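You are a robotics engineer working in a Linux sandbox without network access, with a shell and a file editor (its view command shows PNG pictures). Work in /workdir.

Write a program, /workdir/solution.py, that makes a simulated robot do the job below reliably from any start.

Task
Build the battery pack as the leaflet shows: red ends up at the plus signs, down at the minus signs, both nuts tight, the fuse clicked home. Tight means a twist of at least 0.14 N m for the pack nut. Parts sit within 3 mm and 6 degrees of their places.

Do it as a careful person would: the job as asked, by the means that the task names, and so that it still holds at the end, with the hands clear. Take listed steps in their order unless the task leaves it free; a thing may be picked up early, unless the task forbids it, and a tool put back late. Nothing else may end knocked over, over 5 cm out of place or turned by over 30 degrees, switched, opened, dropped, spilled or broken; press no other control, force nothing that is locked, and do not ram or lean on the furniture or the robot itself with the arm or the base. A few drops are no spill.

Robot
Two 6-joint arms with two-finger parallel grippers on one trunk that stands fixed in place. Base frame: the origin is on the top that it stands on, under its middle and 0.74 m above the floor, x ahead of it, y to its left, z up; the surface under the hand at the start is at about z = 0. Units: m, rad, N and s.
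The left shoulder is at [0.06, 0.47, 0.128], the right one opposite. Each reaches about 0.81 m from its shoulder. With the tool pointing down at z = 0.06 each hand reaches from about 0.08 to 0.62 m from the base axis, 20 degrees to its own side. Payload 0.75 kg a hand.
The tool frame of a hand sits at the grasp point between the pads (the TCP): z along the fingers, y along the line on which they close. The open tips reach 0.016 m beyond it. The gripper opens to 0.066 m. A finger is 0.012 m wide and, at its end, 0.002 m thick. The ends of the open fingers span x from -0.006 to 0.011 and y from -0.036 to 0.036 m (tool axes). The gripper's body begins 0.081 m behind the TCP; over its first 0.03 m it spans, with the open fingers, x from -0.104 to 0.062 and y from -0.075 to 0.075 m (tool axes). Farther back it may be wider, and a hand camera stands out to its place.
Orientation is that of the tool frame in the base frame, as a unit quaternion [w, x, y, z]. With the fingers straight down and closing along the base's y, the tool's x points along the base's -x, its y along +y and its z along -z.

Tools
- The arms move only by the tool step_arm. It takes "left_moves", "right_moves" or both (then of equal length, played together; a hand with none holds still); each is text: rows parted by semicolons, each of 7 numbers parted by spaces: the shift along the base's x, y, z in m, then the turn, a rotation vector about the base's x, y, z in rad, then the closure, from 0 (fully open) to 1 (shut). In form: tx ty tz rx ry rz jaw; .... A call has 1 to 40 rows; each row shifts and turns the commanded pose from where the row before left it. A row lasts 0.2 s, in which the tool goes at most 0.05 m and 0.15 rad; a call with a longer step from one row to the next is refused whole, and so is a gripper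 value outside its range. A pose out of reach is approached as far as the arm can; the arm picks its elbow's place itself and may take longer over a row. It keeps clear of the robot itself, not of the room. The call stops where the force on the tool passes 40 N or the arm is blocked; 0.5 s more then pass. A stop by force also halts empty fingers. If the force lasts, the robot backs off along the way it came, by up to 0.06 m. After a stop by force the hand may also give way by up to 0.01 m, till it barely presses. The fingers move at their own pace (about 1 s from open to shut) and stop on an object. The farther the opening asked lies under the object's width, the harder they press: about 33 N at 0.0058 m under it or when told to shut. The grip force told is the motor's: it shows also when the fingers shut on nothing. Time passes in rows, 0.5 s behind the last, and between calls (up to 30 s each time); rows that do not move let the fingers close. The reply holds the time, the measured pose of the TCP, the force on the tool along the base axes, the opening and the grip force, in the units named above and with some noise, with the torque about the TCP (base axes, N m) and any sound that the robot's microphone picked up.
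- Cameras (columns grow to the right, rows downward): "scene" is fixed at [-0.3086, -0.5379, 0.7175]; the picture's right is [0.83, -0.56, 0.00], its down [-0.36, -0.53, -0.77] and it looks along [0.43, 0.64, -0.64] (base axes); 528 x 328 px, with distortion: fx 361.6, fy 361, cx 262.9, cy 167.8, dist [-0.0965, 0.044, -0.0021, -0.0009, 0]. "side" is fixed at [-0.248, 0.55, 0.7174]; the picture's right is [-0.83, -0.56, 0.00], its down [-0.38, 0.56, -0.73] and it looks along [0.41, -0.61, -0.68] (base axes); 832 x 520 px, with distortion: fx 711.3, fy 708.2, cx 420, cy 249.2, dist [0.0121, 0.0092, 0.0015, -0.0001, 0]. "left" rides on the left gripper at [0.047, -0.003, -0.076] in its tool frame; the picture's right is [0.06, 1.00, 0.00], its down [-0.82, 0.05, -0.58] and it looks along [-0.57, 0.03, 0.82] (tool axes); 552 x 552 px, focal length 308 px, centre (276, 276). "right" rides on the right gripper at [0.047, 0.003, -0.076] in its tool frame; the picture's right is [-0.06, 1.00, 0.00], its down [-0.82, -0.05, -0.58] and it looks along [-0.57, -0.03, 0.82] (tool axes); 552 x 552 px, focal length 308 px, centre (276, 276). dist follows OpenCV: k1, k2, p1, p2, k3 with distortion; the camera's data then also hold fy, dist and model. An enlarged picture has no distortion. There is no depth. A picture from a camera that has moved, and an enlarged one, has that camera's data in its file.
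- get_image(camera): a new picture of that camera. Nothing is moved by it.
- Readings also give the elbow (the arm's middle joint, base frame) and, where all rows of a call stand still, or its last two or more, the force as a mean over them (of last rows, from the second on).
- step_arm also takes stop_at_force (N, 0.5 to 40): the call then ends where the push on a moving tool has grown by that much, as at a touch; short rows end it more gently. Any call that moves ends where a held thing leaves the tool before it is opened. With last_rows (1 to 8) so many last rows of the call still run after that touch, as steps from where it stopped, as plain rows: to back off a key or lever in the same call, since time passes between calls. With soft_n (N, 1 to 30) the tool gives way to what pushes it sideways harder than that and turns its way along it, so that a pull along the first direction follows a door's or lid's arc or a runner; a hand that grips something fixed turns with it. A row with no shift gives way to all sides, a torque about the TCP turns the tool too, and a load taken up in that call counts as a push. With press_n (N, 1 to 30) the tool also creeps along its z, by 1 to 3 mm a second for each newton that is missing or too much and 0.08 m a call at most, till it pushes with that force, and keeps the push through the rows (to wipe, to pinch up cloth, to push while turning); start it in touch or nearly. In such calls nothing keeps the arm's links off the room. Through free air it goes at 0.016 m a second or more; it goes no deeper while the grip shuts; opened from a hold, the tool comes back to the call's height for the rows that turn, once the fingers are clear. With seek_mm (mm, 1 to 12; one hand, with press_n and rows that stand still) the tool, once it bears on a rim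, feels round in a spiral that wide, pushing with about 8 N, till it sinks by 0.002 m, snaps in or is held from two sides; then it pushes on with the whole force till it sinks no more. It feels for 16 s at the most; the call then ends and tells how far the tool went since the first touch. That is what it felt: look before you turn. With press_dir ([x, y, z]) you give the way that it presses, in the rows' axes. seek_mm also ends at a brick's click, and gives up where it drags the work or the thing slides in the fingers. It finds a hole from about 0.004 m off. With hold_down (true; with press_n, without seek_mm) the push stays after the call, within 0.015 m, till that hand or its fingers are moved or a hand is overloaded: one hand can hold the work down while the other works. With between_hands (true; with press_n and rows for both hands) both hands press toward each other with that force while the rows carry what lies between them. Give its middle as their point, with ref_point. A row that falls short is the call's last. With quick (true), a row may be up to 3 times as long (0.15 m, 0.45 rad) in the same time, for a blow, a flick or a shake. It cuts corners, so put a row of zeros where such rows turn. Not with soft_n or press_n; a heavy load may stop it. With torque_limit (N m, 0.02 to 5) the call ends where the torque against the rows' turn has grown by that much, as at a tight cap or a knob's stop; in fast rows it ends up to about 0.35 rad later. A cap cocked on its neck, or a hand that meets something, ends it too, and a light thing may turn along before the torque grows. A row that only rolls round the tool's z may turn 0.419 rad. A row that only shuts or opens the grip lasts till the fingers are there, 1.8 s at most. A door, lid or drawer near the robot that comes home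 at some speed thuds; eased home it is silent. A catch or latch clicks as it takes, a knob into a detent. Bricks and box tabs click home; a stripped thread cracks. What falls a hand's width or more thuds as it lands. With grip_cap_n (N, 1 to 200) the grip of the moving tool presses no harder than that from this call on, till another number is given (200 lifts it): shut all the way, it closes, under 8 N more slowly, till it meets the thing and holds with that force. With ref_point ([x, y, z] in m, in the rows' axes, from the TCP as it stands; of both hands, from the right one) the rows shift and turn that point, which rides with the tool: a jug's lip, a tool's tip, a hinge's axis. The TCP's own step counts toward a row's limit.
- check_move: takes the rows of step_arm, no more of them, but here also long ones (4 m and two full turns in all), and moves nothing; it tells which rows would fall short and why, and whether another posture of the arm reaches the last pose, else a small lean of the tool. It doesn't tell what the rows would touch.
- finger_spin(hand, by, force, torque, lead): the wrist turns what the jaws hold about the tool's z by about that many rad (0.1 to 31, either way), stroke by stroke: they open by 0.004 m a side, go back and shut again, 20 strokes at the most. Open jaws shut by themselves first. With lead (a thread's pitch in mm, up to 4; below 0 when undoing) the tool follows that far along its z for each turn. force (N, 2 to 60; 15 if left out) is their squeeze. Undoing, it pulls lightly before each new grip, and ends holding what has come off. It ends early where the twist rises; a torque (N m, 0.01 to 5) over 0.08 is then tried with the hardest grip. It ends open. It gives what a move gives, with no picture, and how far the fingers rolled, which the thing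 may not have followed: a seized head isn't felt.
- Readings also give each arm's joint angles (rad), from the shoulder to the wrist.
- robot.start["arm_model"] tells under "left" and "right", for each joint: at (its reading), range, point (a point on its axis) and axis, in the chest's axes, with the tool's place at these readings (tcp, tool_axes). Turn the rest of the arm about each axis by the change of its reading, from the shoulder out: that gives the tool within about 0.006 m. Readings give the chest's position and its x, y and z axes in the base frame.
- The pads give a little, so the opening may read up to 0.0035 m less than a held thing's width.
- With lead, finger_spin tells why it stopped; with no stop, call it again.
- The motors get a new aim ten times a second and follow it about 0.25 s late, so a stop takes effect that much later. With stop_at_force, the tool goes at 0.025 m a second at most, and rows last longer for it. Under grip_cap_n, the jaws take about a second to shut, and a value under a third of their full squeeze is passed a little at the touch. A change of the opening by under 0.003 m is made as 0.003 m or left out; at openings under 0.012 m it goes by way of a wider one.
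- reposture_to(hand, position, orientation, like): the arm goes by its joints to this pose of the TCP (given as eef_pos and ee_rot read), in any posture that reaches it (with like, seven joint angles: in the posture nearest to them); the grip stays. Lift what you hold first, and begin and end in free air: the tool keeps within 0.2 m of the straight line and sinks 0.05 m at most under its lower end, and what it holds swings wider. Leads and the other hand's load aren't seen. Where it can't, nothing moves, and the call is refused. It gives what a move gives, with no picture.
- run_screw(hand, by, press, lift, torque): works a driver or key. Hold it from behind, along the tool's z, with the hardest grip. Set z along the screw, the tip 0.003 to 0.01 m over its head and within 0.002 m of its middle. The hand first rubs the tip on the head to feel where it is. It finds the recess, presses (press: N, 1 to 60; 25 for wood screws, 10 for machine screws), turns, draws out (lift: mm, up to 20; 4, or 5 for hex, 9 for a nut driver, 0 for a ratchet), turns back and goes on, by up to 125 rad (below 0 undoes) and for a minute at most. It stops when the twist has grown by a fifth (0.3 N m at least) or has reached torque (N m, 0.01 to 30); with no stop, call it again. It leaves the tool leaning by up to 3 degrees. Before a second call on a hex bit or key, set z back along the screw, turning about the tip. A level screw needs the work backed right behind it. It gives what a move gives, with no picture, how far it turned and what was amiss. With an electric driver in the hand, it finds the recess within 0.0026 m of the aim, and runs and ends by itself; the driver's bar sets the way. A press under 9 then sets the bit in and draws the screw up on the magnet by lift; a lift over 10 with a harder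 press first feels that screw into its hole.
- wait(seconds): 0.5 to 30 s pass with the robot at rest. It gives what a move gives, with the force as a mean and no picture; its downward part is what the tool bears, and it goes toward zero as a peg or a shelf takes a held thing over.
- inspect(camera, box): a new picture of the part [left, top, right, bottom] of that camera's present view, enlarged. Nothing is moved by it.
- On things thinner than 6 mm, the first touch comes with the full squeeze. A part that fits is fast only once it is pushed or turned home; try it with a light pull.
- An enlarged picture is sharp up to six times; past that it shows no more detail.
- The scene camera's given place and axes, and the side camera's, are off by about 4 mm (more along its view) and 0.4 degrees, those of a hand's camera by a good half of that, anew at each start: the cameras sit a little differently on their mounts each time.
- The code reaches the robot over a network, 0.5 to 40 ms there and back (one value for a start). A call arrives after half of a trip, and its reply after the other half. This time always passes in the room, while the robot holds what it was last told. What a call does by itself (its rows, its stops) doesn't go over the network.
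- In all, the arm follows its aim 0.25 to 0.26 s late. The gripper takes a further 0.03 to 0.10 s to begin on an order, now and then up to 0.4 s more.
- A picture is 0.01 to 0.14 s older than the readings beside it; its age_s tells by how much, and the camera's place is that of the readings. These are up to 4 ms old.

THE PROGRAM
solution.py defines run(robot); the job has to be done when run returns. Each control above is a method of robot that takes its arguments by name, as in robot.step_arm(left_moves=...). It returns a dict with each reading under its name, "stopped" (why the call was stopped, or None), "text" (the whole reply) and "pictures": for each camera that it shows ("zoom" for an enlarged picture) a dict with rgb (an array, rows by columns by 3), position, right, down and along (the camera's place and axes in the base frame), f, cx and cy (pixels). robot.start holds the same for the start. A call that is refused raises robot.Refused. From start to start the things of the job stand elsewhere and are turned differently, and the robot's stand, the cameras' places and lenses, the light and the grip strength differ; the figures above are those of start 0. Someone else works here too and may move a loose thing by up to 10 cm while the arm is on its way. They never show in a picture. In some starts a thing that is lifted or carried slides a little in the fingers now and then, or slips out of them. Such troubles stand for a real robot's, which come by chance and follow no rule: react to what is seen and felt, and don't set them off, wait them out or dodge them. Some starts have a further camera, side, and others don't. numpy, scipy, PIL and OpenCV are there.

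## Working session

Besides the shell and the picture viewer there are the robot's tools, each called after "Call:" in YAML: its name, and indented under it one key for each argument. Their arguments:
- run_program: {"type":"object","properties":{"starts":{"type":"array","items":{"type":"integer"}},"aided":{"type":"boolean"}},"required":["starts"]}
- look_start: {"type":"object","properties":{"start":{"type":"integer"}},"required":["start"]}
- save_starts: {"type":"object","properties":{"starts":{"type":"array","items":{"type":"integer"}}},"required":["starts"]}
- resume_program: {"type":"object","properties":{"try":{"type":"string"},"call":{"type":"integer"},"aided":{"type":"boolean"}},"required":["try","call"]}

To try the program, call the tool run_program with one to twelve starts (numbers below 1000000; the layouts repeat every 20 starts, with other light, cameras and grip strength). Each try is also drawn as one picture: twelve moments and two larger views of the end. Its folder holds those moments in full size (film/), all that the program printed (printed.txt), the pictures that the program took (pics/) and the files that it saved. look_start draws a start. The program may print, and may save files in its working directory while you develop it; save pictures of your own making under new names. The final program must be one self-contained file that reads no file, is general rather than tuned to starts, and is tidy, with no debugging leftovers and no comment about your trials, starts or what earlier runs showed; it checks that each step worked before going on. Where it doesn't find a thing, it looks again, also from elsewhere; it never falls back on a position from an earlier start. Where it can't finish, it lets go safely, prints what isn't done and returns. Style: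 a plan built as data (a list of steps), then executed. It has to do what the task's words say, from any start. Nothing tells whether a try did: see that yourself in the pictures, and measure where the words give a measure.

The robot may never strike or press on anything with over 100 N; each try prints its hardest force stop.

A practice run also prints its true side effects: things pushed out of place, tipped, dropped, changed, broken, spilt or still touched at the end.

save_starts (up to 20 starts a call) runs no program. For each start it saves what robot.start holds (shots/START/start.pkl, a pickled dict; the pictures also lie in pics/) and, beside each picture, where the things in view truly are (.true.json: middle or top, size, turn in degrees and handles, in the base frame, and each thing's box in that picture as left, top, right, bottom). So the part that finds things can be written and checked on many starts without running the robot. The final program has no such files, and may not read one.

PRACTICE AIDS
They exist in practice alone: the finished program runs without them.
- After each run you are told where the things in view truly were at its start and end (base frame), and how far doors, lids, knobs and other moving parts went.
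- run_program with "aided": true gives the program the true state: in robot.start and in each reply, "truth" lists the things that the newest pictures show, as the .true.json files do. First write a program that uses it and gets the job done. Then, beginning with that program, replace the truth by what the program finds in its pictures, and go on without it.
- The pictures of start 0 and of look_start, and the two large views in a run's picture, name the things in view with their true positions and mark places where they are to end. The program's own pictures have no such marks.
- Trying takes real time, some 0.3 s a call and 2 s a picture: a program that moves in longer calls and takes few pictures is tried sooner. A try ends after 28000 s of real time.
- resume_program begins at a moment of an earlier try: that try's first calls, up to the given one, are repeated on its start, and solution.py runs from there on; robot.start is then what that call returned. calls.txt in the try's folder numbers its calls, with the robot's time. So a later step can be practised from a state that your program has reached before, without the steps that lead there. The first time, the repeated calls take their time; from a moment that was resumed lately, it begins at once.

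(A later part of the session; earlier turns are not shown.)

```bash
cd /workdir/dev; cat src/g_scene.py src/h_work.py
```

```text
# ---------------------------------------------------------------- finding the things

SEEN, PLAINLY_SEEN = 0.5, 0.8
ROUGH, FALLEN = (30, 30, 20, 4, 4, 20), (30, 30, 5, 14, 14, 20)
# The heights of the table, of the holder's sockets and of the pack's top.
DECKS = (0.0, 0.026, 0.076)


class Thing:
    """A thing, where it was last seen (pose), whether it is still taken to be there (sure), and if it may have fallen."""

    def __init__(self, kind):
        self.kind, self.pose, self.sure, self.fallen = kind, None, False, False

    def __str__(self):
        return self.kind.name

    @property
    def shape(self):
        return self.kind.shape

    @property
    def corners(self):
        return apply(self.pose, self.shape.corners)

    def way_to(self, T):
        return 0.1 if self.pose is None else norm((self.pose - T)[:3, 3])


def on_table(points):
    return (np.abs(points[..., 1]) < 0.55) & (points[..., 0] > -0.25) & (points[..., 0] < 0.62)


def spots(view, kind, deck=0.0):
    """Where on a deck the kind's colours show together, the largest patches first (pixels)."""
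    hue, saturation, value = cv2.split(cv2.cvtColor(view.blurred(0.6) / 255, cv2.COLOR_RGB2HSV))
    size = kind.reach * view.scale(view.on_level(view.centre * (1, 0.5), 0))
    masks = [((hue - first) % 360 < last - first) & (saturation > least) & (value > 0.12)
             for first, last, least in map(HUES.get, kind.colours)]
    mass = np.min([cv2.GaussianBlur(mask.astype(np.float32), (0, 0), max(0.4 * size, 1.0)) for mask in masks], axis=0)
    peaks = np.argwhere((mass >= cv2.dilate(mass, np.ones((5, 5)))) & (mass > 0.2 / len(masks) ** 2))
    peaks = peaks[np.argsort(-mass[tuple(peaks.T)])][:, ::-1].astype(float)
    places = view.on_level(peaks, deck + (apply(kind.rests[0][0], kind.mark)[2] if kind.reach > 0.02 else 0.01))
    margin = 0.005 * np.array([EX, -EX, EY, -EY, 0 * EX]) * (kind.reach < 0.02)
    chosen = []
    for pixel in peaks[np.all([view.shows(places + step) for step in margin], axis=0) & on_table(places)]:
        if all(norm(pixel - other) > size for other in chosen):
            chosen.append(pixel)
    return chosen


def refine(view, shape, guesses, reach, spread, axes=np.eye(3)):
    """The best fit of a shape that lies within reach of one of the guessed poses, square to the axes' z."""
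    fits = []
    for T in snap(view, shape, guesses, reach, axes[:, 2])[:2]:
        wide = np.clip(0.003 * view.scale(T[:3, 3]), 4, 14)
        fits.append((fit(view, shape, T, spread, reaches=(*np.geomspace(wide, 2, 5), 2), axes=axes), T))
    found, T = max(fits, key=lambda pair: pair[0].merit, default=(Fit(guesses[0]), None))
    if min(spread[3:5]) >= 4 and found.share > 0.2:
        found = polish(view, shape, found, spread, T, [spread[3] * share for share in (1.0, 0.45, 0.2)])
    return found


def identify(view, kind, pixel, spread, deck=0.0):
    """The best fit of a kind of thing whose colours show at this pixel."""
    fits = []
    for rest in kind.rests + kind.falls * (spread is FALLEN):
        marks = [apply(T, kind.mark) for T in rest]
        guesses = [shifted(T, view.on_level(pixel, deck + mark[2]) - mark) for T, mark in zip(rest, marks)]
        fits.append(refine(view, kind.shape, guesses, kind.reach, spread))
    found = best_of(fits)
    if 0.3 < found.merit < PLAINLY_SEEN:
        found = best_of([found, refine(view, kind.shape, [found.pose], kind.reach, spread)])
    return found if found.count > 25 else Fit(found.pose)


def spot_holder(view):
    """The best fit of the holder anywhere in a picture whose camera's pose is only roughly known."""
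    return best_of(identify(view, HOLDER, pixel, ROUGH) for pixel in spots(view, HOLDER)[:4])


def find_white(views, kind):
    """The best fit of a large white thing, tried where the table looks whitest."""
    fits = []
    grid = np.array([(x, y, 0) for x in np.arange(0.05, 0.6, 0.03) for y in np.arange(-0.36, 0.37, 0.03)])
    for view in views:
        if kind is LEAFLET:
            places = [(x, y, 0) for x in np.arange(0.25, 0.56, 0.075) for y in np.arange(-0.2, 0.21, 0.1)]
        else:
            whiteness = view.sample(view.project(grid)[None], 18.0)[0] @ WHITE
            places = [grid[np.argmax(whiteness * view.shows(grid))]]
        guesses = [shifted(T, place) for place in places for T in kind.rests[0][1::3]]
        guesses = [T for T in guesses if view.exposure(kind.shape, T) > 0.3]
        for T in snap(view, kind.shape, guesses, 0.07)[:2] if guesses else ():
            turned = [T @ flat(0, 0, 0, turn * DEG) for turn in range(-8, 9, 2)]
            fits.append(refine(view, kind.shape, turned, 0.015, kind.spread))
    return max(fits, key=lambda found: found.share * np.sqrt(found.count), default=Fit(np.eye(4)))


class Scene:
    """What is known of the things on the table.

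    Anything unknown lies below floor; misses lists (kind, place) wherever a near look did not find a thing.
    """

    def __init__(self):
        self.things = [Thing(kind) for kind in (*WHITE_THINGS, HOLDER, *LOOSE) for _ in range(kind.count)]
        self.holder, self.floor, self.misses = self.all(HOLDER)[0], 0.1, []

    def all(self, kind):
        return [thing for thing in self.things if thing.kind is kind]

    def found(self, kind):
        return [thing for thing in self.all(kind) if thing.sure]

    def cover(self, *without):
        return [(FIXTURES, np.eye(4))] + [(thing.shape, thing.pose) for thing in self.things if thing.sure
                                          and thing not in without and thing.kind not in (CELL_TRAY, LID_TRAY)]

    def distance(self, points, without=(), floor=True):
        """How far each point is from the table and the things on it."""
        distance = np.minimum(points[:, 2] - self.floor if floor else np.inf, FIXTURES.distance(points))
        for thing in self.things:
            if thing not in without and thing.pose is not None:
                distance = np.minimum(distance, thing.shape.distance(apply(inv(thing.pose), points)))
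        return distance

    def find_white_things(self, views):
        for kind in WHITE_THINGS:
            cover = [(thing.shape, thing.pose) for thing in self.things if thing.sure and thing.kind is not kind]
            found, (thing,) = find_white([view.behind(cover) for view in views], kind), self.all(kind)
            trace("  white", kind.name, found.share, found.count, found.pose[:3, 3] / MM, yaw_of(found.pose) / DEG)  #dev
            if found.merit > SEEN:
                thing.pose, thing.sure = found.pose, True

    def likeliest(self, views, kind, spread, tried):
        """The best fit of a kind wherever its colours show and no known thing accounts for that: (merit, pose)."""
        fits, holder = [(0, np.eye(4))], self.holder
        for deck, view in itertools.product(DECKS if spread is FALLEN and holder.sure else DECKS[:1], views):
            free = view.behind(self.cover())
            pixels = [pixel for pixel in spots(free, kind, deck)
                      if not deck or holder.shape.distance(apply(inv(holder.pose), [view.on_level(pixel, deck)])) < 0.012]
            for pixel in pixels[:kind.count + 3]:
                key = (view, spread, deck, *pixel)
                if key not in tried:
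                    tried[key] = identify(free, kind, pixel, spread, deck)
                    trace("  try", kind.name, spread is FALLEN, deck, pixel, tried[key].merit, tried[key].count, tried[key].pose[:3, 3] / MM, tried[key].pose[2, 2])  #dev
                doubts = sum(of is kind and norm(tried[key].pose[:2, 3] - place) < 0.012 for of, place in self.misses)
                fits.append((tried[key].merit - min(0.15 * doubts, 0.22), tried[key].pose))
                if fits[-1][0] > PLAINLY_SEEN:
                    return fits[-1]
        return max(fits, key=lambda pair: pair[0])

    def search(self, views, kind):
        """Look for the missing things of a kind; one that is not where it was last seen may have fallen."""
        tried = {}
        while missing := [thing for thing in self.all(kind) if not thing.sure]:
            merit, T = self.likeliest(views, kind, kind.spread, tried)
            thing = min(missing, key=lambda one: one.way_to(T))
            if self.floor == 0 and kind in LOOSE and (merit < SEEN or thing.fallen or thing.way_to(T) > 0.008):
                merit, T = max((merit + 0.03, T), self.likeliest(views, kind, FALLEN, tried), key=lambda pair: pair[0])
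                merit, thing = merit - 0.05, min(missing, key=lambda one: one.way_to(T))
                thing.fallen = thing.fallen or merit >= SEEN
            if merit < SEEN:
                return
            thing.pose, thing.sure = T, True
            thing.merit = merit  #dev
# ---------------------------------------------------------------- travelling and looking

FITTED = (4, 4, 3, 0.3, 0.3, 0.3)
TRAVEL_ROOM, WIDE_ROOM = 0.006, 0.02
# Places to look from, for the left hand (the right one's are mirrored): position, yaw and pitch in degrees.
OVERVIEWS = [((0.25, 0.18, 0.3), 0, 0), ((0.07, 0.18, 0.3), 0, 0)]
SIDE_VIEWS = [((0.16, 0.27, 0.2), -70, 10), ((0.3, 0.27, 0.22), -110, 10), ((0.2, 0.04, 0.22), 60, 0),
              ((0.1, 0.1, 0.24), -130, 0), ((0.3, 0.36, 0.25), 0, 0), ((0.0, 0.22, 0.25), -150, 0)]
HOLDER_VIEWS = [((0.0, 0.12, 0.155), -90, 34), ((0.03, 0.07, 0.16), -126, 0), ((-0.06, 0.04, 0.16), -23, 0)]


def backed(T, distance):
    return T @ pose((0, 0, -distance))


def raised(T, height):
    return shifted(T, height * EZ)


def level(T):
    return flat(*T[:2, 3], 0, yaw_of(T))


def looking(arm, position, yaw, pitch, origin=(0, 0, 0)):
    """A tool pose with the fingers down, leaning forward by pitch, mirrored for the right hand."""
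    sign = arm.chain.sign
    return pose(np.array(position) * (1, sign, 1) + origin,
                about_z(sign * yaw * DEG) @ about_y(-pitch * DEG) @ fingers_down(0))


class Traveller(Body):
    """The robot with what it knows of the table: it finds clear ways and looks for things."""

    def __init__(self, robot):
        super().__init__(robot)
        self.scene = Scene()
        self.holder, self.mishaps, self.dice = self.scene.holder, 0, np.random.default_rng(0)

    def whim(self):
        """A chance cost that grows with each mishap, so that a step is not tried in the same way again and again."""
        return 0.4 * self.mishaps * self.dice.random()

    def room(self, arm, tool, width, without=(), load=None, apart=None):
        """The spare room round a hand at a tool pose, and round a load given as (thing, grip).

        apart is the other hand as (tool pose, width); without it that hand is taken to be out of the way.
        """
        hand = Hand.at(width)
        points, needs = hand.skin, hand.room
        if load:
            points = np.vstack([points, apply(load[1], load[0].kind.skin)])
            needs, without = np.r_[needs, np.zeros(len(load[0].kind.skin))], (*without, load[0])
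        points = apply(tool, points)
        distance = self.scene.distance(points, without)
        if apart:
            distance = np.minimum(distance, Hand.at(apart[1]).shape.distance(apply(inv(apart[0]), points)))
        return float(np.min(distance - needs))

    def room_at(self, arm, q, width):
        other, load = self.other(arm), (arm.load, arm.grip) if arm.load else None
        if not arm.chain.clears_trunk(q):
            return -0.01
        return self.room(arm, arm.chain.tool(q), width, load=load, apart=(other.tool, other.width))

    def routes(self, arm, goal):
        """Ways to some joint angles: direct, by way of higher places, and by way of the arm's resting place."""
        yield [arm.sweep(goal)]
        here, there = arm.tool, arm.chain.tool(goal)
        for by_rest, height in itertools.product((0, 1), (0.1, 0.14, 0.18, 0.23, 0.3)):
            up = arm.line(raised(here, max(0.0, height - here[2, 3])))
            down = arm.line(raised(there, max(0.0, height - there[2, 3])), goal)
            if up and down:
                stops = [up[-1], *[self.resting(arm)] * by_rest, down[-1]]
                paths = [up, *(arm.sweep(b, a) for a, b in zip(stops, stops[1:])), down[::-1]]
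                yield [path for path in paths if np.abs(path[-1] - path[0]).max() > 0.004] or paths

    def travel(self, arm, goal, opening=None, make_way=True):
        """Take a hand to a pose by a clear way, its empty fingers going to an opening; the other hand makes way."""
        q = arm.chain.solve(goal)
        if q is None:
            raise Blocked(f"the {arm.side} arm does not reach")
        other, width = self.other(arm), max(arm.width, opening or 0)
        if make_way and (norm((other.tool - goal)[:2, 3]) < 0.25 or other.tool[1, 3] * other.chain.sign < 0.08):
            self.rest(other)
        ends = [(arm.chain.tool(end), min(TRAVEL_ROOM, self.room_at(arm, end, width) - 0.001)) for end in (arm.joints, q)]

        def needed(stop, most):
            tool = arm.chain.tool(stop)
            return min(most, *(room + 0.15 * max(0.0, norm((tool - T)[:3, 3]) - 0.02) for T, room in ends))

        for most in (WIDE_ROOM, TRAVEL_ROOM):
            for route in self.routes(arm, q):
                if all(self.room_at(arm, stop, width) >= needed(stop, most) for path in route for stop in path[1:]):
                    if opening:
                        arm.jaw = 1 - opening / OPENING
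                    return self.follow({arm: route})
        raise Blocked(f"no way is clear for the {arm.side} hand")

    def resting(self, arm):
        return arm.chain.solve(looking(arm, (0.15, 0.28, 0.24), -40, 0))

    def rest(self, arm, make_way=True):
        """Take a hand to its resting place; where the other one is in its way, that one goes first."""
        if np.abs(arm.joints - self.resting(arm)).max() > 0.1:
            try:
                self.travel(arm, arm.chain.tool(self.resting(arm)), make_way=False)
            except Blocked:
                if not make_way:
                    raise
                self.rest(self.other(arm), False)
                self.rest(arm, False)

    def tour(self, places, arms):
        """Pictures from each place that an arm can get to."""
        for place, arm in itertools.product(places, arms):
            try:
                self.travel(arm, looking(arm, *place), None if arm.load else OPENING)
            except Blocked:
                continue
            yield arm, self.view(arm)

    def sight_fingers(self, calibration, arm, view):
        edges, bare, along = finger_edges(arm.width), copy.copy(view), view.camera[:3, 2]
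        bare.cover = []
        guesses = snap(bare, edges, [shifted(arm.tool, along * depth * MM) for depth in (-6, -3, 0, 3, 6)], 0.008, along)
        found = best_of(fit(bare, edges, T, (4, 4, 4, 0.3, 0.3, 0.3), arm.tool) for T in guesses)
        keep("fingers", bare, [(edges, found.pose)])  #dev
        if found.share > 0.8:
            calibration.add_fingers(arm, view, found)

    def calibrate(self):
        """Find the arms' true joint angles and cameras from pictures of their fingers and of the holder."""
        calibration, holder, found = Calibration(self.arms), self.holder, Fit(np.eye(4))
        for arm, view in self.tour(OVERVIEWS + SIDE_VIEWS, self.arms):
            if not calibration.has_fingers(arm):
                self.sight_fingers(calibration, arm, view)
            found = found if found.merit > 0.7 else spot_holder(view)
            if found.merit > 0.7 and all(map(calibration.has_fingers, self.arms)):
                break
        else:
            raise Trouble("the holder or the fingers are not seen")
        holder.pose, holder.sure, misfit = level(found.pose), True, np.inf
        for arm in self.arms:
            reach = 0.05
            for place in HOLDER_VIEWS:
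                self.travel(arm, looking(arm, *place, origin=holder.pose[:3, 3]))
                view = self.view(arm, np.vstack([holder.corners + step * reach for step in (EX + EY, -EX - EY, EX - EY, EY - EX)]))
                found = refine(view, holder.shape, [holder.pose @ flat(0, 0, 0, turn * DEG) for turn in range(-8, 9, 4)], reach, ROUGH)
                if found.merit < 0.7:
                    view = self.view(arm)
                    found = spot_holder(view)
                keep("calibrate", view, [(holder.shape, found.pose)])  #dev
                if found.merit < 0.65:
                    raise Trouble("the holder is not where it was")
                calibration.add(arm, view, found)
                misfit, holder.pose, reach = calibration.solve(), calibration.thing, 0.02
                trace("  calibrate", arm.side, found.share, found.count, "misfit", misfit, arm.offsets / DEG, holder.pose[:2, 3] / MM)  #dev
        if misfit > 15:
            raise Trouble("the pictures of the holder disagree")

    def survey(self, *wanted):
        """Find all things anew; look on from other places while one of the wanted kinds is not found."""
        scene, held = self.scene, [arm.load for arm in self.arms]
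        for thing in scene.things:
            thing.sure = thing in held or (thing.sure and thing.kind in WHITE_THINGS)
        views = [view for _, view in self.tour(OVERVIEWS, self.arms)]
        if not all(map(scene.found, WHITE_THINGS)):
            scene.find_white_things(views)
        others = self.tour(SIDE_VIEWS, self.arms[::-1])
        while views:
            for kind in (self.holder.kind, *LOOSE):
                scene.search(views, kind)
            for view in views:  #dev
                keep("survey", view, [(t.shape, t.pose) for t in scene.things if t.sure])  #dev
            lacking = [kind for kind in wanted if len(scene.found(kind)) < len(scene.all(kind))]
            views = [view for _, view in itertools.islice(others, 1 if lacking or not self.holder.sure else 0)]
        if not self.holder.sure or not scene.found(LEAFLET):
            raise Trouble("the holder or the leaflet is not seen")
        scene.floor = 0.0

    def sight(self, arm, thing, view=None, reach=0.008, spread=None):
        """Measure from near by where a thing lies."""
        kind, last = thing.kind, level(thing.pose) if thing is self.holder else thing.pose
        view = view or self.view(arm, thing.corners)
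        view = view.behind(self.scene.cover(thing if thing in self.scene.things else self.holder))
        guesses = [pose(last[:3, 3], about_z(turn * DEG) @ last[:3, :3]) for turn in (0, -3, 3, -7, 7)[:1 if kind.round else 5]]
        spread = spread or (FITTED if thing not in self.scene.things else FALLEN if thing.fallen else kind.spread)
        found = refine(view, kind.shape, guesses, reach, spread)
        if found.merit < 0.65:
            found = best_of([found, refine(view, kind.shape, [*guesses, found.pose], max(2 * reach, kind.reach), spread)])
        trace("  sight", str(thing), found.share, found.count, "moved", gap_between(thing.pose, found.pose) * np.repeat([1e3, 57.3], 3), found.pose[:3, 3] / MM)  #dev
        keep("sight " + str(thing), view, [(kind.shape, found.pose)])  #dev
        thing.sure = found.merit > 0.4
        if not thing.sure:
            self.scene.misses += [(kind, last[:2, 3])] * (kind in LOOSE)
            raise Trouble(f"the {thing} is not where it was")
        thing.pose = found.pose
        for holding in self.arms:
            if holding.load is thing:
                holding.grip = inv(holding.tool) @ found.pose
        return found

    def hover(self, arm, place):
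        """Bring a hand, with its fingers down, to a place."""
        ways = [(norm(q - arm.joints) + 3 * self.whim(), yaw) for yaw in np.arange(0, 360, 30) * DEG
                if (q := arm.chain.solve(pose(place, fingers_down(yaw)))) is not None]
        for _, yaw in sorted(ways):
            if self.room(arm, pose(place, fingers_down(yaw)), OPENING) > TRAVEL_ROOM:
                return self.travel(arm, pose(place, fingers_down(yaw)), None if arm.load else OPENING)
        raise Blocked(f"the {arm.side} arm does not reach")

    def examine(self, thing):
        """See from near by how a thing lies that may have fallen."""
        middle = apply(thing.pose, thing.shape.middle)
        for arm, height in itertools.product(sorted(self.arms, key=lambda arm: norm(arm.chain.shoulder - middle)), (0.075, 0.13)):
            with contextlib.suppress(Blocked):
                self.hover(arm, middle + height * EZ)
                break
        view, thing.sure = self.view(arm, middle + (thing.shape.radius + 0.015) * np.vstack([np.eye(3), -np.eye(3)])), False
        self.scene.search([view], thing.kind)
        keep("examine", view, [(t.shape, t.pose) for t in self.scene.found(thing.kind)])  #dev
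        trace("  examine", str(thing), thing.sure, thing.merit, thing.pose[:3, 3] / MM, thing.pose[:3, 2], truly(self, str(thing)))  #dev
        if not thing.sure:
            self.scene.misses.append((thing.kind, thing.pose[:2, 3]))
            raise Trouble(f"the {thing} is not where it was")

    def sight_load(self, arm):
        """Measure how a thing sits in the fingers."""
        thing = arm.load
        view, tool = self.view(arm, thing.corners).behind(self.scene.cover(thing)), arm.tool
        pinch, spread, axes = tool @ pose((0, 0, TIP - arm.grasp.depth / 2)), (2, 2, 0.5, 1.5, 1, 3), tool[:3, [2, 0, 1]]
        found = refine(view, thing.shape, [thing.pose], 0.002, spread, axes)
        if found.merit < 0.7:
            swung = [pinch @ pose(matrix=about_y(turn * DEG)) @ inv(pinch) @ thing.pose for turn in range(-30, 31, 5)]
            slid = refine(view, thing.shape, swung, 0.012, spread, axes)
            found = slid if slid.merit > found.merit + 0.12 else found
        trace("  in hand", str(thing), found.share, found.count, "off", (np.kron(np.eye(2), tool[:3, :3].T) @ gap_between(thing.pose, found.pose)) * np.repeat([1e3, 57.3], 3), arm.width)  #dev
        keep("in hand " + str(thing), view, [(thing.shape, found.pose)])  #dev
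        if found.merit < 0.35:
            raise Trouble(f"the {thing} is not seen in the fingers")
        thing.pose, arm.grip = found.pose, inv(arm.tool) @ found.pose
```

```bash
cd /workdir/dev; cat src/i_hands.py
```

```text
# ---------------------------------------------------------------- picking up, handing over and setting down

OVER_POSTS = 0.108
# Where a part is tried, from the place that is seen, while it does not go in: away from the arm's shoulder and across.
# A soft arm slides outward as it is pressed, so the aim is short.
PROBES = np.array([(-0.7, 0), (-1.7, 0), (-1.2, 0.8), (-1.2, -0.8), (0, 0), (-2.8, 0)]) * MM


class Seat:
    """Where a part goes in the holder's frame (mm).

    It slides in by depth and may be let go by one of drops above its place; it is aimed to within aim, at the
    posts where it has any to go over. Seen within leeway of its height, it sits.
    """

    def __init__(self, kind, position, matrix=np.eye(3), depth=0.0, drops=(0,), aim=0.4, posts=(), leeway=3.0):
        self.kind, self.pose, self.aim, self.leeway = kind, pose(np.array(position) * MM, matrix), aim, leeway * MM
        self.depth, self.drops = depth * MM, [drop * MM for drop in drops]
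        self.guide = Shape(*(piece for x, y in posts for piece in post_end(x, y, 82))) if posts else None


class Handler(Traveller):
    """The robot as it takes hold of things and brings them to their seats."""

    def released(self, grasp):
        return float(np.clip(grasp.width + 0.005, 0.02, OPENING))

    def placements(self, arm, thing, grasp, grip, seat):
        """The ways to seat a thing that is held like this: (cost, turn about the seat's axis, drop), the best first."""
        ways = []
        for turn in thing.kind.turns:
            tool = level(self.holder.pose) @ seat.pose @ turn @ inv(grip)
            qs = [arm.chain.solve(raised(tool, rise)) for rise in (0, seat.depth + 0.03)] if tool[2, 2] < -0.85 else [None]
            if any(q is None for q in qs):
                continue
            for drop in seat.drops:
                room = self.room(arm, raised(tool, drop), self.released(grasp), [thing])
                if room > -0.001:
                    cost = arm.chain.strain(qs[1]) + 0.5 * abs(np.cos(qs[1][5])) + drop / 0.004 + max(0.0, 1 - room / 0.002)
                    ways.append((cost + self.whim(), turn, drop))
                    break
        return sorted(ways, key=lambda way: way[0])

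    def picks(self, things):
        """The ways to pick up one of these things: (cost, thing, arm, grasp), the best first."""
        ways = []
        for thing, arm in itertools.product(things, self.arms):
            for grasp in thing.kind.grasps:
                tool = thing.pose @ grasp.pose
                qs = [arm.chain.solve(backed(tool, back)) for back in (0, grasp.stand_off)] if tool[2, 2] < -0.7 else [None]
                if any(q is None for q in qs):
                    continue
                room = min(self.room(arm, backed(tool, back), grasp.opening, [thing]) for back in (0, 0.02))
                if room > -0.002 - 0.0006 * self.mishaps:
                    cost = grasp.cost + arm.chain.strain(qs[1]) + 0.2 * abs(qs[1][5]) + 2 * max(0.0, 1 - room / 0.003)
                    ways.append((cost + 2 * (1 + tool[2, 2]) + self.whim(), thing, arm, grasp))
        return sorted(ways, key=lambda way: way[0])

    def meetings(self, giver, thing, held, grip, seat):
        """The ways to pass a thing to the other hand for seating: (cost, giver's tool, taker's grasp), the best first."""
        taker, ways = self.other(giver), []
        at_seat = self.holder.pose @ seat.pose
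        rooms = {grasp: Hand.at(held.width).shape.distance(apply(grip @ grasp.pose, Hand.at(grasp.opening).skin)).min()
                 for grasp in thing.kind.grasps if (at_seat @ grasp.pose)[2, 2] < -0.97}
        grasps = [grasp for grasp, room in rooms.items() if room > np.clip(max(rooms.values()) - 0.0007, 0.0005, 0.003)]
        for grasp in grasps[::max(1, len(grasps) // 8)]:
            for x, z, heading, pitch, roll in itertools.product((0.13, 0.19, 0.25), (0.17, 0.21), (-90, -65, -115),
                                                                (90, 60, 45), range(0, 360, 45)):
                tool = looking(taker, (x, 0.02, z), heading, pitch) @ flat(0, 0, 0, roll * DEG)
                offered = tool @ inv(grasp.pose) @ inv(grip)
                mine = giver.chain.solve(offered)
                theirs = None if mine is None else taker.chain.solve(backed(tool, STAND_OFF / 2))
                if theirs is not None:
                    cost = giver.chain.strain(mine) + taker.chain.strain(theirs) + 5 * z + grasp.cost \
                        + 0.12 * np.sum(np.abs(np.r_[mine[[3, 5]], theirs[[3, 5]]]))
                    ways.append((cost + self.whim(), offered, grasp, tool))
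        for cost, offered, grasp, tool in sorted(ways, key=lambda way: way[0])[:200]:
            if all(arm.chain.solve(backed(T, back)) is not None
                   and self.room(arm, backed(T, back), grasp.opening, [thing]) > TRAVEL_ROOM
                   for arm, T in ((giver, offered), (taker, tool)) for back in (0, STAND_OFF)) \
                    and self.placements(taker, thing, grasp, inv(grasp.pose), seat):
                yield cost, offered, grasp

    def move_in(self, arm, thing, grasp):
        """From its stand-off, look at a thing and bring the open fingers round it."""
        for _ in range(3):
            before = thing.pose
            self.sight(arm, thing, spread=(5, 5, 5, 3, 3, 3) if self.other(arm).load is thing else None)
            if norm(gap_between(before @ grasp.pose, thing.pose @ grasp.pose)[:3]) < 0.006:
                break
            self.straight(arm, backed(thing.pose @ grasp.pose, grasp.stand_off))
        goal = thing.pose @ grasp.pose
        tips, slack = (0, 0, TIP), within((1, 1, 1.2), (1, 1, 1.5))
        self.straight(arm, backed(goal, grasp.depth + 0.006))
        self.settle(arm, backed(goal, grasp.depth + 0.005), tips, 1.3 * slack, 3)
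        self.straight(arm, backed(goal, 0.002), SLOW, free=False)
        for _ in range(3):
            if norm(self.steer(arm, goal, tips, slack, free=False) / slack) < 1.6:
                break

    def close_on(self, arm, thing, grasp):
        self.move_in(arm, thing, grasp)
        self.set_jaw(arm, 0)
        trace("  closed on", str(thing), arm.side, arm.width, gap_between(arm.tool, thing.pose @ grasp.pose) * np.repeat([1e3, 57.3], 3))  #dev
        if not self.holds(arm, grasp):
            self.set_jaw(arm, grasp.opening)
            self.straight(arm, backed(arm.tool, grasp.stand_off))
            thing.sure = self.other(arm).load is thing
            raise Trouble(f"the fingers missed the {thing}")
        arm.load, arm.grasp, arm.grip = thing, grasp, inv(arm.tool) @ thing.pose
        arm.grip[1, 3] = inv(grasp.pose)[1, 3]

    def holds(self, arm, grasp):
        return -0.004 < arm.width - grasp.width < 0.002

    def let_go(self, arm, opening):
        arm.load = None
        self.set_jaw(arm, opening)

    def pick(self, thing, arm, grasp):
        trace("pick", str(thing), arm.side, thing.pose[:3, 3] / MM, "yaw", yaw_of(thing.pose @ grasp.pose) / DEG)  #dev
        self.travel(arm, backed(thing.pose @ grasp.pose, grasp.stand_off), grasp.opening)
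        self.close_on(arm, thing, grasp)
        self.straight(arm, raised(arm.tool, 0.03))

    def hand_over(self, giver, seat):
        taker, thing = self.other(giver), giver.load
        _, offered, grasp = next(self.meetings(giver, thing, giver.grasp, giver.grip, seat), (None, None, None))
        if grasp is None:
            raise Trouble(f"the {thing} cannot be handed over")
        trace("hand over", offered[:3, 3] / MM, offered[:3, 2], giver.chain.solve(offered) / DEG, taker.chain.solve(offered @ giver.grip @ grasp.pose) / DEG)  #dev
        self.travel(giver, offered)
        self.travel(taker, backed(thing.pose @ grasp.pose, STAND_OFF), grasp.opening, make_way=False)
        self.close_on(taker, thing, grasp)
        self.let_go(giver, giver.grasp.opening)
        self.straight(giver, backed(giver.tool, STAND_OFF))
        return taker

    def best_pick(self, seat):
        """The best way to pick up a part for a seat, and whether it can then be seated without being put down."""
        picks, tried = self.picks(self.scene.found(seat.kind)), {}
        picks.sort(key=lambda way: way[0] + 10 * norm((way[1].pose - self.holder.pose)[:2, 3]))
        if not picks:
            raise Trouble(f"no {seat.kind.name} can be picked up")
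        for _, thing, arm, grasp in picks:
            key = (arm, round((seat.pose @ grasp.pose)[2, 2], 1), None if thing.kind.round else grasp)
            if key not in tried:
                tried[key] = self.placements(arm, thing, grasp, inv(grasp.pose), seat)
            if tried[key]:
                return (thing, arm, grasp), True
        for _, thing, arm, grasp in picks[:6]:
            if any(self.meetings(arm, thing, grasp, inv(grasp.pose), seat)):
                return (thing, arm, grasp), True
        return picks[0][1:], False

    def fetch(self, seat):
        """Get a part for a seat into a hand that can put it there."""
        if not any(arm.load for arm in self.arms):
            if not self.scene.found(seat.kind):
                self.survey(seat.kind)
            for thing in self.scene.found(seat.kind):
                if thing.fallen:
                    self.examine(thing)
            if not seat.kind.round and self.scene.found(seat.kind):
                self.uncover(self.scene.found(seat.kind)[0])
            way, fit_to_seat = self.best_pick(seat)
            if not fit_to_seat:
                self.move_aside(*way)
                way, _ = self.best_pick(seat)
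            self.pick(*way)
        arm = next(arm for arm in self.arms if arm.load)
        return arm if self.placements(arm, arm.load, arm.grasp, arm.grip, seat) else self.hand_over(arm, seat)

    def set_down(self, arm, T):
        """Put the load down at a pose on the table."""
        thing, tool = arm.load, T @ inv(arm.grip)
        self.travel(arm, raised(tool, 0.02))
        lowest = apply(tool, Hand.at(arm.grasp.opening).skin)[:, 2].min()
        self.straight(arm, raised(tool, max(-0.001, 0.004 - lowest)), SLOW, free=False)
        self.let_go(arm, arm.grasp.opening)
        thing.pose = T
        self.straight(arm, backed(arm.tool, arm.grasp.stand_off + 0.01))
        self.sight(arm, thing)

    def put_aside(self, arm):
        """Put the load down on the bare table, at the nearest place with room all round."""
        thing, ways = arm.load, []
        rest = max((rests[0] for rests in thing.kind.rests + thing.kind.falls[:2]), key=lambda T: T[2, :3] @ thing.pose[2, :3])
        upright = swing(thing.pose[:3, :3] @ rest[2, :3], EZ) @ thing.pose[:3, :3]
        height = -(thing.shape.corners @ upright[2]).min()
        for x, y, turn in itertools.product(np.arange(0, 0.45, 0.02), np.arange(-0.38, 0.39, 0.02), range(-90, 91, 30)):
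            T = pose((x, y, height), about_z(turn * DEG) @ upright)
            ways.append((norm(T[:2, 3] - thing.pose[:2, 3]) + abs(turn) / 3000 + self.whim() / 20, T))
        ground = thing.kind.skin[::5]
        for _, T in sorted(ways, key=lambda way: way[0]):
            points, tool = apply(T, ground) * (1, 1, 0) + (0, 0, 0.008), T @ inv(arm.grip)
            crowding = thing is not self.holder and norm(T[:2, 3] - self.holder.pose[:2, 3]) < 0.15
            if crowding or self.scene.distance(points, [thing], floor=False).min() < 0.015:
                continue
            qs = [arm.chain.solve(raised(tool, rise)) for rise in (0, 0.06)]
            if all(q is not None and arm.chain.strain(q) < 0.3 for q in qs) \
                    and self.room(arm, raised(tool, 0.004), arm.grasp.opening, [thing]) > 0:
                trace("aside", str(thing), T[:3, 3] / MM)  #dev
                return self.set_down(arm, T)
        raise Trouble(f"there is no room to put down the {thing}")

    def move_aside(self, thing, arm, grasp):
        self.pick(thing, arm, grasp)
        self.sight_load(arm)
        self.put_aside(arm)

    def uncover(self, thing):
        """Put aside whatever lies on a thing."""
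        lifted = np.vstack([apply(raised(thing.pose, rise), thing.kind.skin) for rise in (0.006, 0.012, 0.02)])
        for other in [other for kind in LOOSE for other in self.scene.found(kind) if other is not thing]:
            if other.shape.distance(apply(inv(other.pose), lifted)).min() < -0.0005 and other.corners[:, 2].max() > thing.corners[:, 2].max():
                for _, *way in self.picks([other])[:1]:
                    self.move_aside(*way)

    def clear_over(self, arm, tool):
        """A tool pose raised so far that the load passes over the holder's posts."""
        return raised(tool, OVER_POSTS - apply(tool @ arm.grip, arm.load.shape.corners)[:, 2].min())

    def lookouts(self, arm, seat, over):
        """Tool poses on either side of a place over a seat, from which the holder shows past the load."""
        thing, holder = arm.load, self.holder
        for side in sorted((1, -1), key=lambda side: -side * over[:2, 1] @ (arm.tool - over)[:2, 3]):
            ways = []
            for x, y in itertools.product((0, 0.025, -0.025, 0.05, -0.05), (0.015, 0.03, 0.045, 0.07, 0.1, 0.13)):
                tool = shifted(over, unit(over[:3, 0] * (1, 1, 0)) * x + unit(over[:3, 1] * (1, 1, 0)) * side * y)
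                if arm.chain.solve(tool) is not None and self.room(arm, tool, arm.width, load=(thing, arm.grip)) > TRAVEL_ROOM:
                    view = arm.outlook(tool, [(thing.shape, tool @ arm.grip), (holder.shape, holder.pose)])
                    edges = [len(view.outline(shape, holder.pose)[0]) for shape in (holder.shape, seat.guide) if shape]
                    slant = norm((view.camera - holder.pose @ seat.pose)[:2, 3])
                    if edges[0] > 60:
                        ways.append((np.sum(np.log1p(edges)) - 6 * (norm((x, y)) + slant) + 0.3 * self.dice.random(), tool))
            if ways:
                yield max(ways, key=lambda way: way[0])[1]

    def sight_seat(self, arm, seat):
        """Measure the holder, and then the posts that a part has to go over; tells the holder's pose to aim by."""
        holder = self.holder
        self.sight(arm, holder)
        if not seat.guide:
            return holder.pose
        view = self.view(arm, apply(holder.pose, seat.guide.corners)).behind(self.scene.cover(holder))
        found = refine(view, seat.guide, [holder.pose], 0.002, (1, 1, 0.1, 0.05, 0.05, 0.3 if seat.kind.wide else 0.05))
        trace("  guide", found.share, found.count, six_of(inv(holder.pose) @ found.pose) * np.repeat([1e3, 57.3], 3))  #dev
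        keep("guide", view, [(seat.guide, found.pose)])  #dev
        return found.pose if found.merit > SEEN else holder.pose

    def line_up(self, arm, seat):
        """From either side of its seat, measure the holder and the grip; tells the seated tool pose and the drop."""
        _, turn, _ = self.seatings(arm, seat)[0]
        over, base = self.clear_over(arm, self.holder.pose @ seat.pose @ turn @ inv(arm.grip)), None
        for tool in list(self.lookouts(arm, seat, over)) or [over]:
            self.travel(arm, tool)
            self.sight_load(arm)
            seen = self.sight_seat(arm, seat)
            if base is not None: trace("  views differ", (gap_between(base @ seat.pose, seen @ seat.pose)) * np.repeat([1e3, 57.3], 3))  #dev
            base = seen if base is None or norm(gap_between(base, seen)[:3]) > 0.005 else between(base, seen, 0.5)
        _, turn, drop = min(self.seatings(arm, seat), key=lambda way: way[0] + 5 * norm(rotvec((way[1] @ inv(turn))[:3, :3])))
        return base @ seat.pose @ turn @ inv(arm.grip), drop

    def seatings(self, arm, seat):
        ways = self.placements(arm, arm.load, arm.grasp, arm.grip, seat)
        if not ways:
            raise Trouble(f"the {arm.load} sits badly in the fingers")
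        return ways

    def enter(self, arm, goal, seat, probe):
        """Come down to where the load begins to slide in, and a little into its seat; tells if it went in."""
        outward = unit((goal[:3, 3] - arm.chain.shoulder) * (1, 1, 0))
        goal = shifted(goal, probe @ (outward, np.cross(EZ, outward)))
        seated, rim = goal @ arm.grip, raised(goal, seat.depth)
        lead = apply(inv(goal), np.r_[seated[:2, 3], apply(seated, arm.load.shape.corners)[:, 2].min()])
        slack = within((seat.aim, seat.aim, 1.5), (0.6, 0.6, 0.4 if arm.load.kind.wide else 1.5))
        self.straight(arm, self.clear_over(arm, goal))
        self.straight(arm, raised(rim, 0.012))
        for height in (0.008, 0.005):
            self.steer(arm, raised(rim, height), lead, slack)
        self.settle(arm, raised(rim, 0.0035), lead, slack, 8)
        trace("  over", gap_between(arm.tool @ pose(lead), raised(rim, 0.0035) @ pose(lead)) * np.repeat([1e3, 57.3], 3))  #dev
        self.steer(arm, raised(rim, -0.002), lead, slack, free=False)
        way = min(0.008, seat.depth - seat.drops[0] + 0.001)
        if way > 0.003:
            self.straight(arm, raised(pose(np.r_[arm.tool[:2, 3], rim[2, 3]], arm.tool[:3, :3]), -way), SLOW, free=False)
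        trace("  entered", gap_between(arm.tool @ pose(lead), raised(rim, -way) @ pose(lead)) * np.repeat([1e3, 57.3], 3))  #dev
        return arm.tool[2, 3] < rim[2, 3] - way / 2

    def slide_in(self, seat):
        """Bring a part, slide it into its seat, let go and see that it sits."""
        if self.mishaps and self.is_in(seat):
            return
        arm = self.fetch(seat)
        thing = arm.load
        for probe in PROBES:
            goal, drop = self.line_up(arm, seat)
            was = arm.grip
            if self.enter(arm, goal, seat, probe):
                self.straight(arm, raised(goal, drop), SLOW, free=False)
                trace("  down", drop, gap_between(arm.tool, raised(goal, drop)) * np.repeat([1e3, 57.3], 3))  #dev
                self.sight_load(arm)
                trace("  held at", six_of(inv(goal @ was) @ thing.pose) * np.repeat([1e3, 57.3], 3))  #dev
                if thing.pose[2, 3] < (goal @ was)[2, 3] + (seat.depth + 2 * drop) / 3 and angle_between(thing.pose[:3, 2], (goal @ was)[:3, 2]) < 5 * DEG:
                    break
            keep("stuck", self.view(arm), [])  #dev
            self.straight(arm, self.clear_over(arm, arm.tool))
        else:
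            raise Trouble(f"the {thing} does not go in")
        self.leave(arm, seat)

    def leave(self, arm, seat):
        """Let go of a part in its seat and see that it sits."""
        thing = arm.load
        self.let_go(arm, self.released(arm.grasp))
        self.straight(arm, raised(arm.tool, seat.depth + 0.025))
        self.set_jaw(arm, OPENING)
        thing.pose = self.holder.pose @ seat.pose
        view = self.view(arm, np.vstack([self.holder.corners, thing.corners]))
        self.sight(arm, self.holder, view)
        if not self.sits(arm, thing, seat, view):
            raise Trouble(f"the {thing} does not sit")

    def sits(self, arm, thing, seat, view):
        """Tells if a picture shows a part in its seat; from then on it counts as a piece of the holder."""
        target = self.holder.pose @ seat.pose
        thing.pose = target
        self.sight(arm, thing, view, spread=(2, 2, 8, 2, 2, 2))
        off = gap_between(target, thing.pose)
        trace("  seated", off * np.repeat([1e3, 57.3], 3))  #dev
        if norm(off[:2]) > 0.003 + 0.6 * abs(off[2]) or not -seat.leeway < off[2] < seat.drops[0] + seat.leeway \
                or norm(off[3:5]) > 6 * DEG:
            return False
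        self.holder.kind = self.holder.kind.joined(thing.kind, seat.pose)
        self.scene.things.remove(thing)
        return True

    def look_at_pack(self, arm):
        self.hover(arm, self.holder.pose[:3, 3] + 0.17 * EZ)
        self.sight(arm, self.holder, reach=0.015)

    def is_in(self, seat):
        """After a mishap, see whether a part has got into its seat all the same."""
        if any(arm.load for arm in self.arms):
            return False
        place, things = (self.holder.pose @ seat.pose)[:3, 3], self.scene.all(seat.kind)
        arm = self.left if place[1] > 0 else self.right
        thing = min(things, key=lambda one: one.sure and norm(one.pose[:3, 3] - place))
        self.look_at_pack(arm)
        last, doubtful = (thing.pose, thing.sure), thing.sure and norm(thing.pose[:3, 3] - place) > 0.02
        with contextlib.suppress(Trouble):
            if self.sits(arm, thing, seat, self.view(arm, self.holder.corners)):
                for other in things if doubtful else ():
                    other.sure = False
                return True
        thing.pose, thing.sure = last
        return False
```

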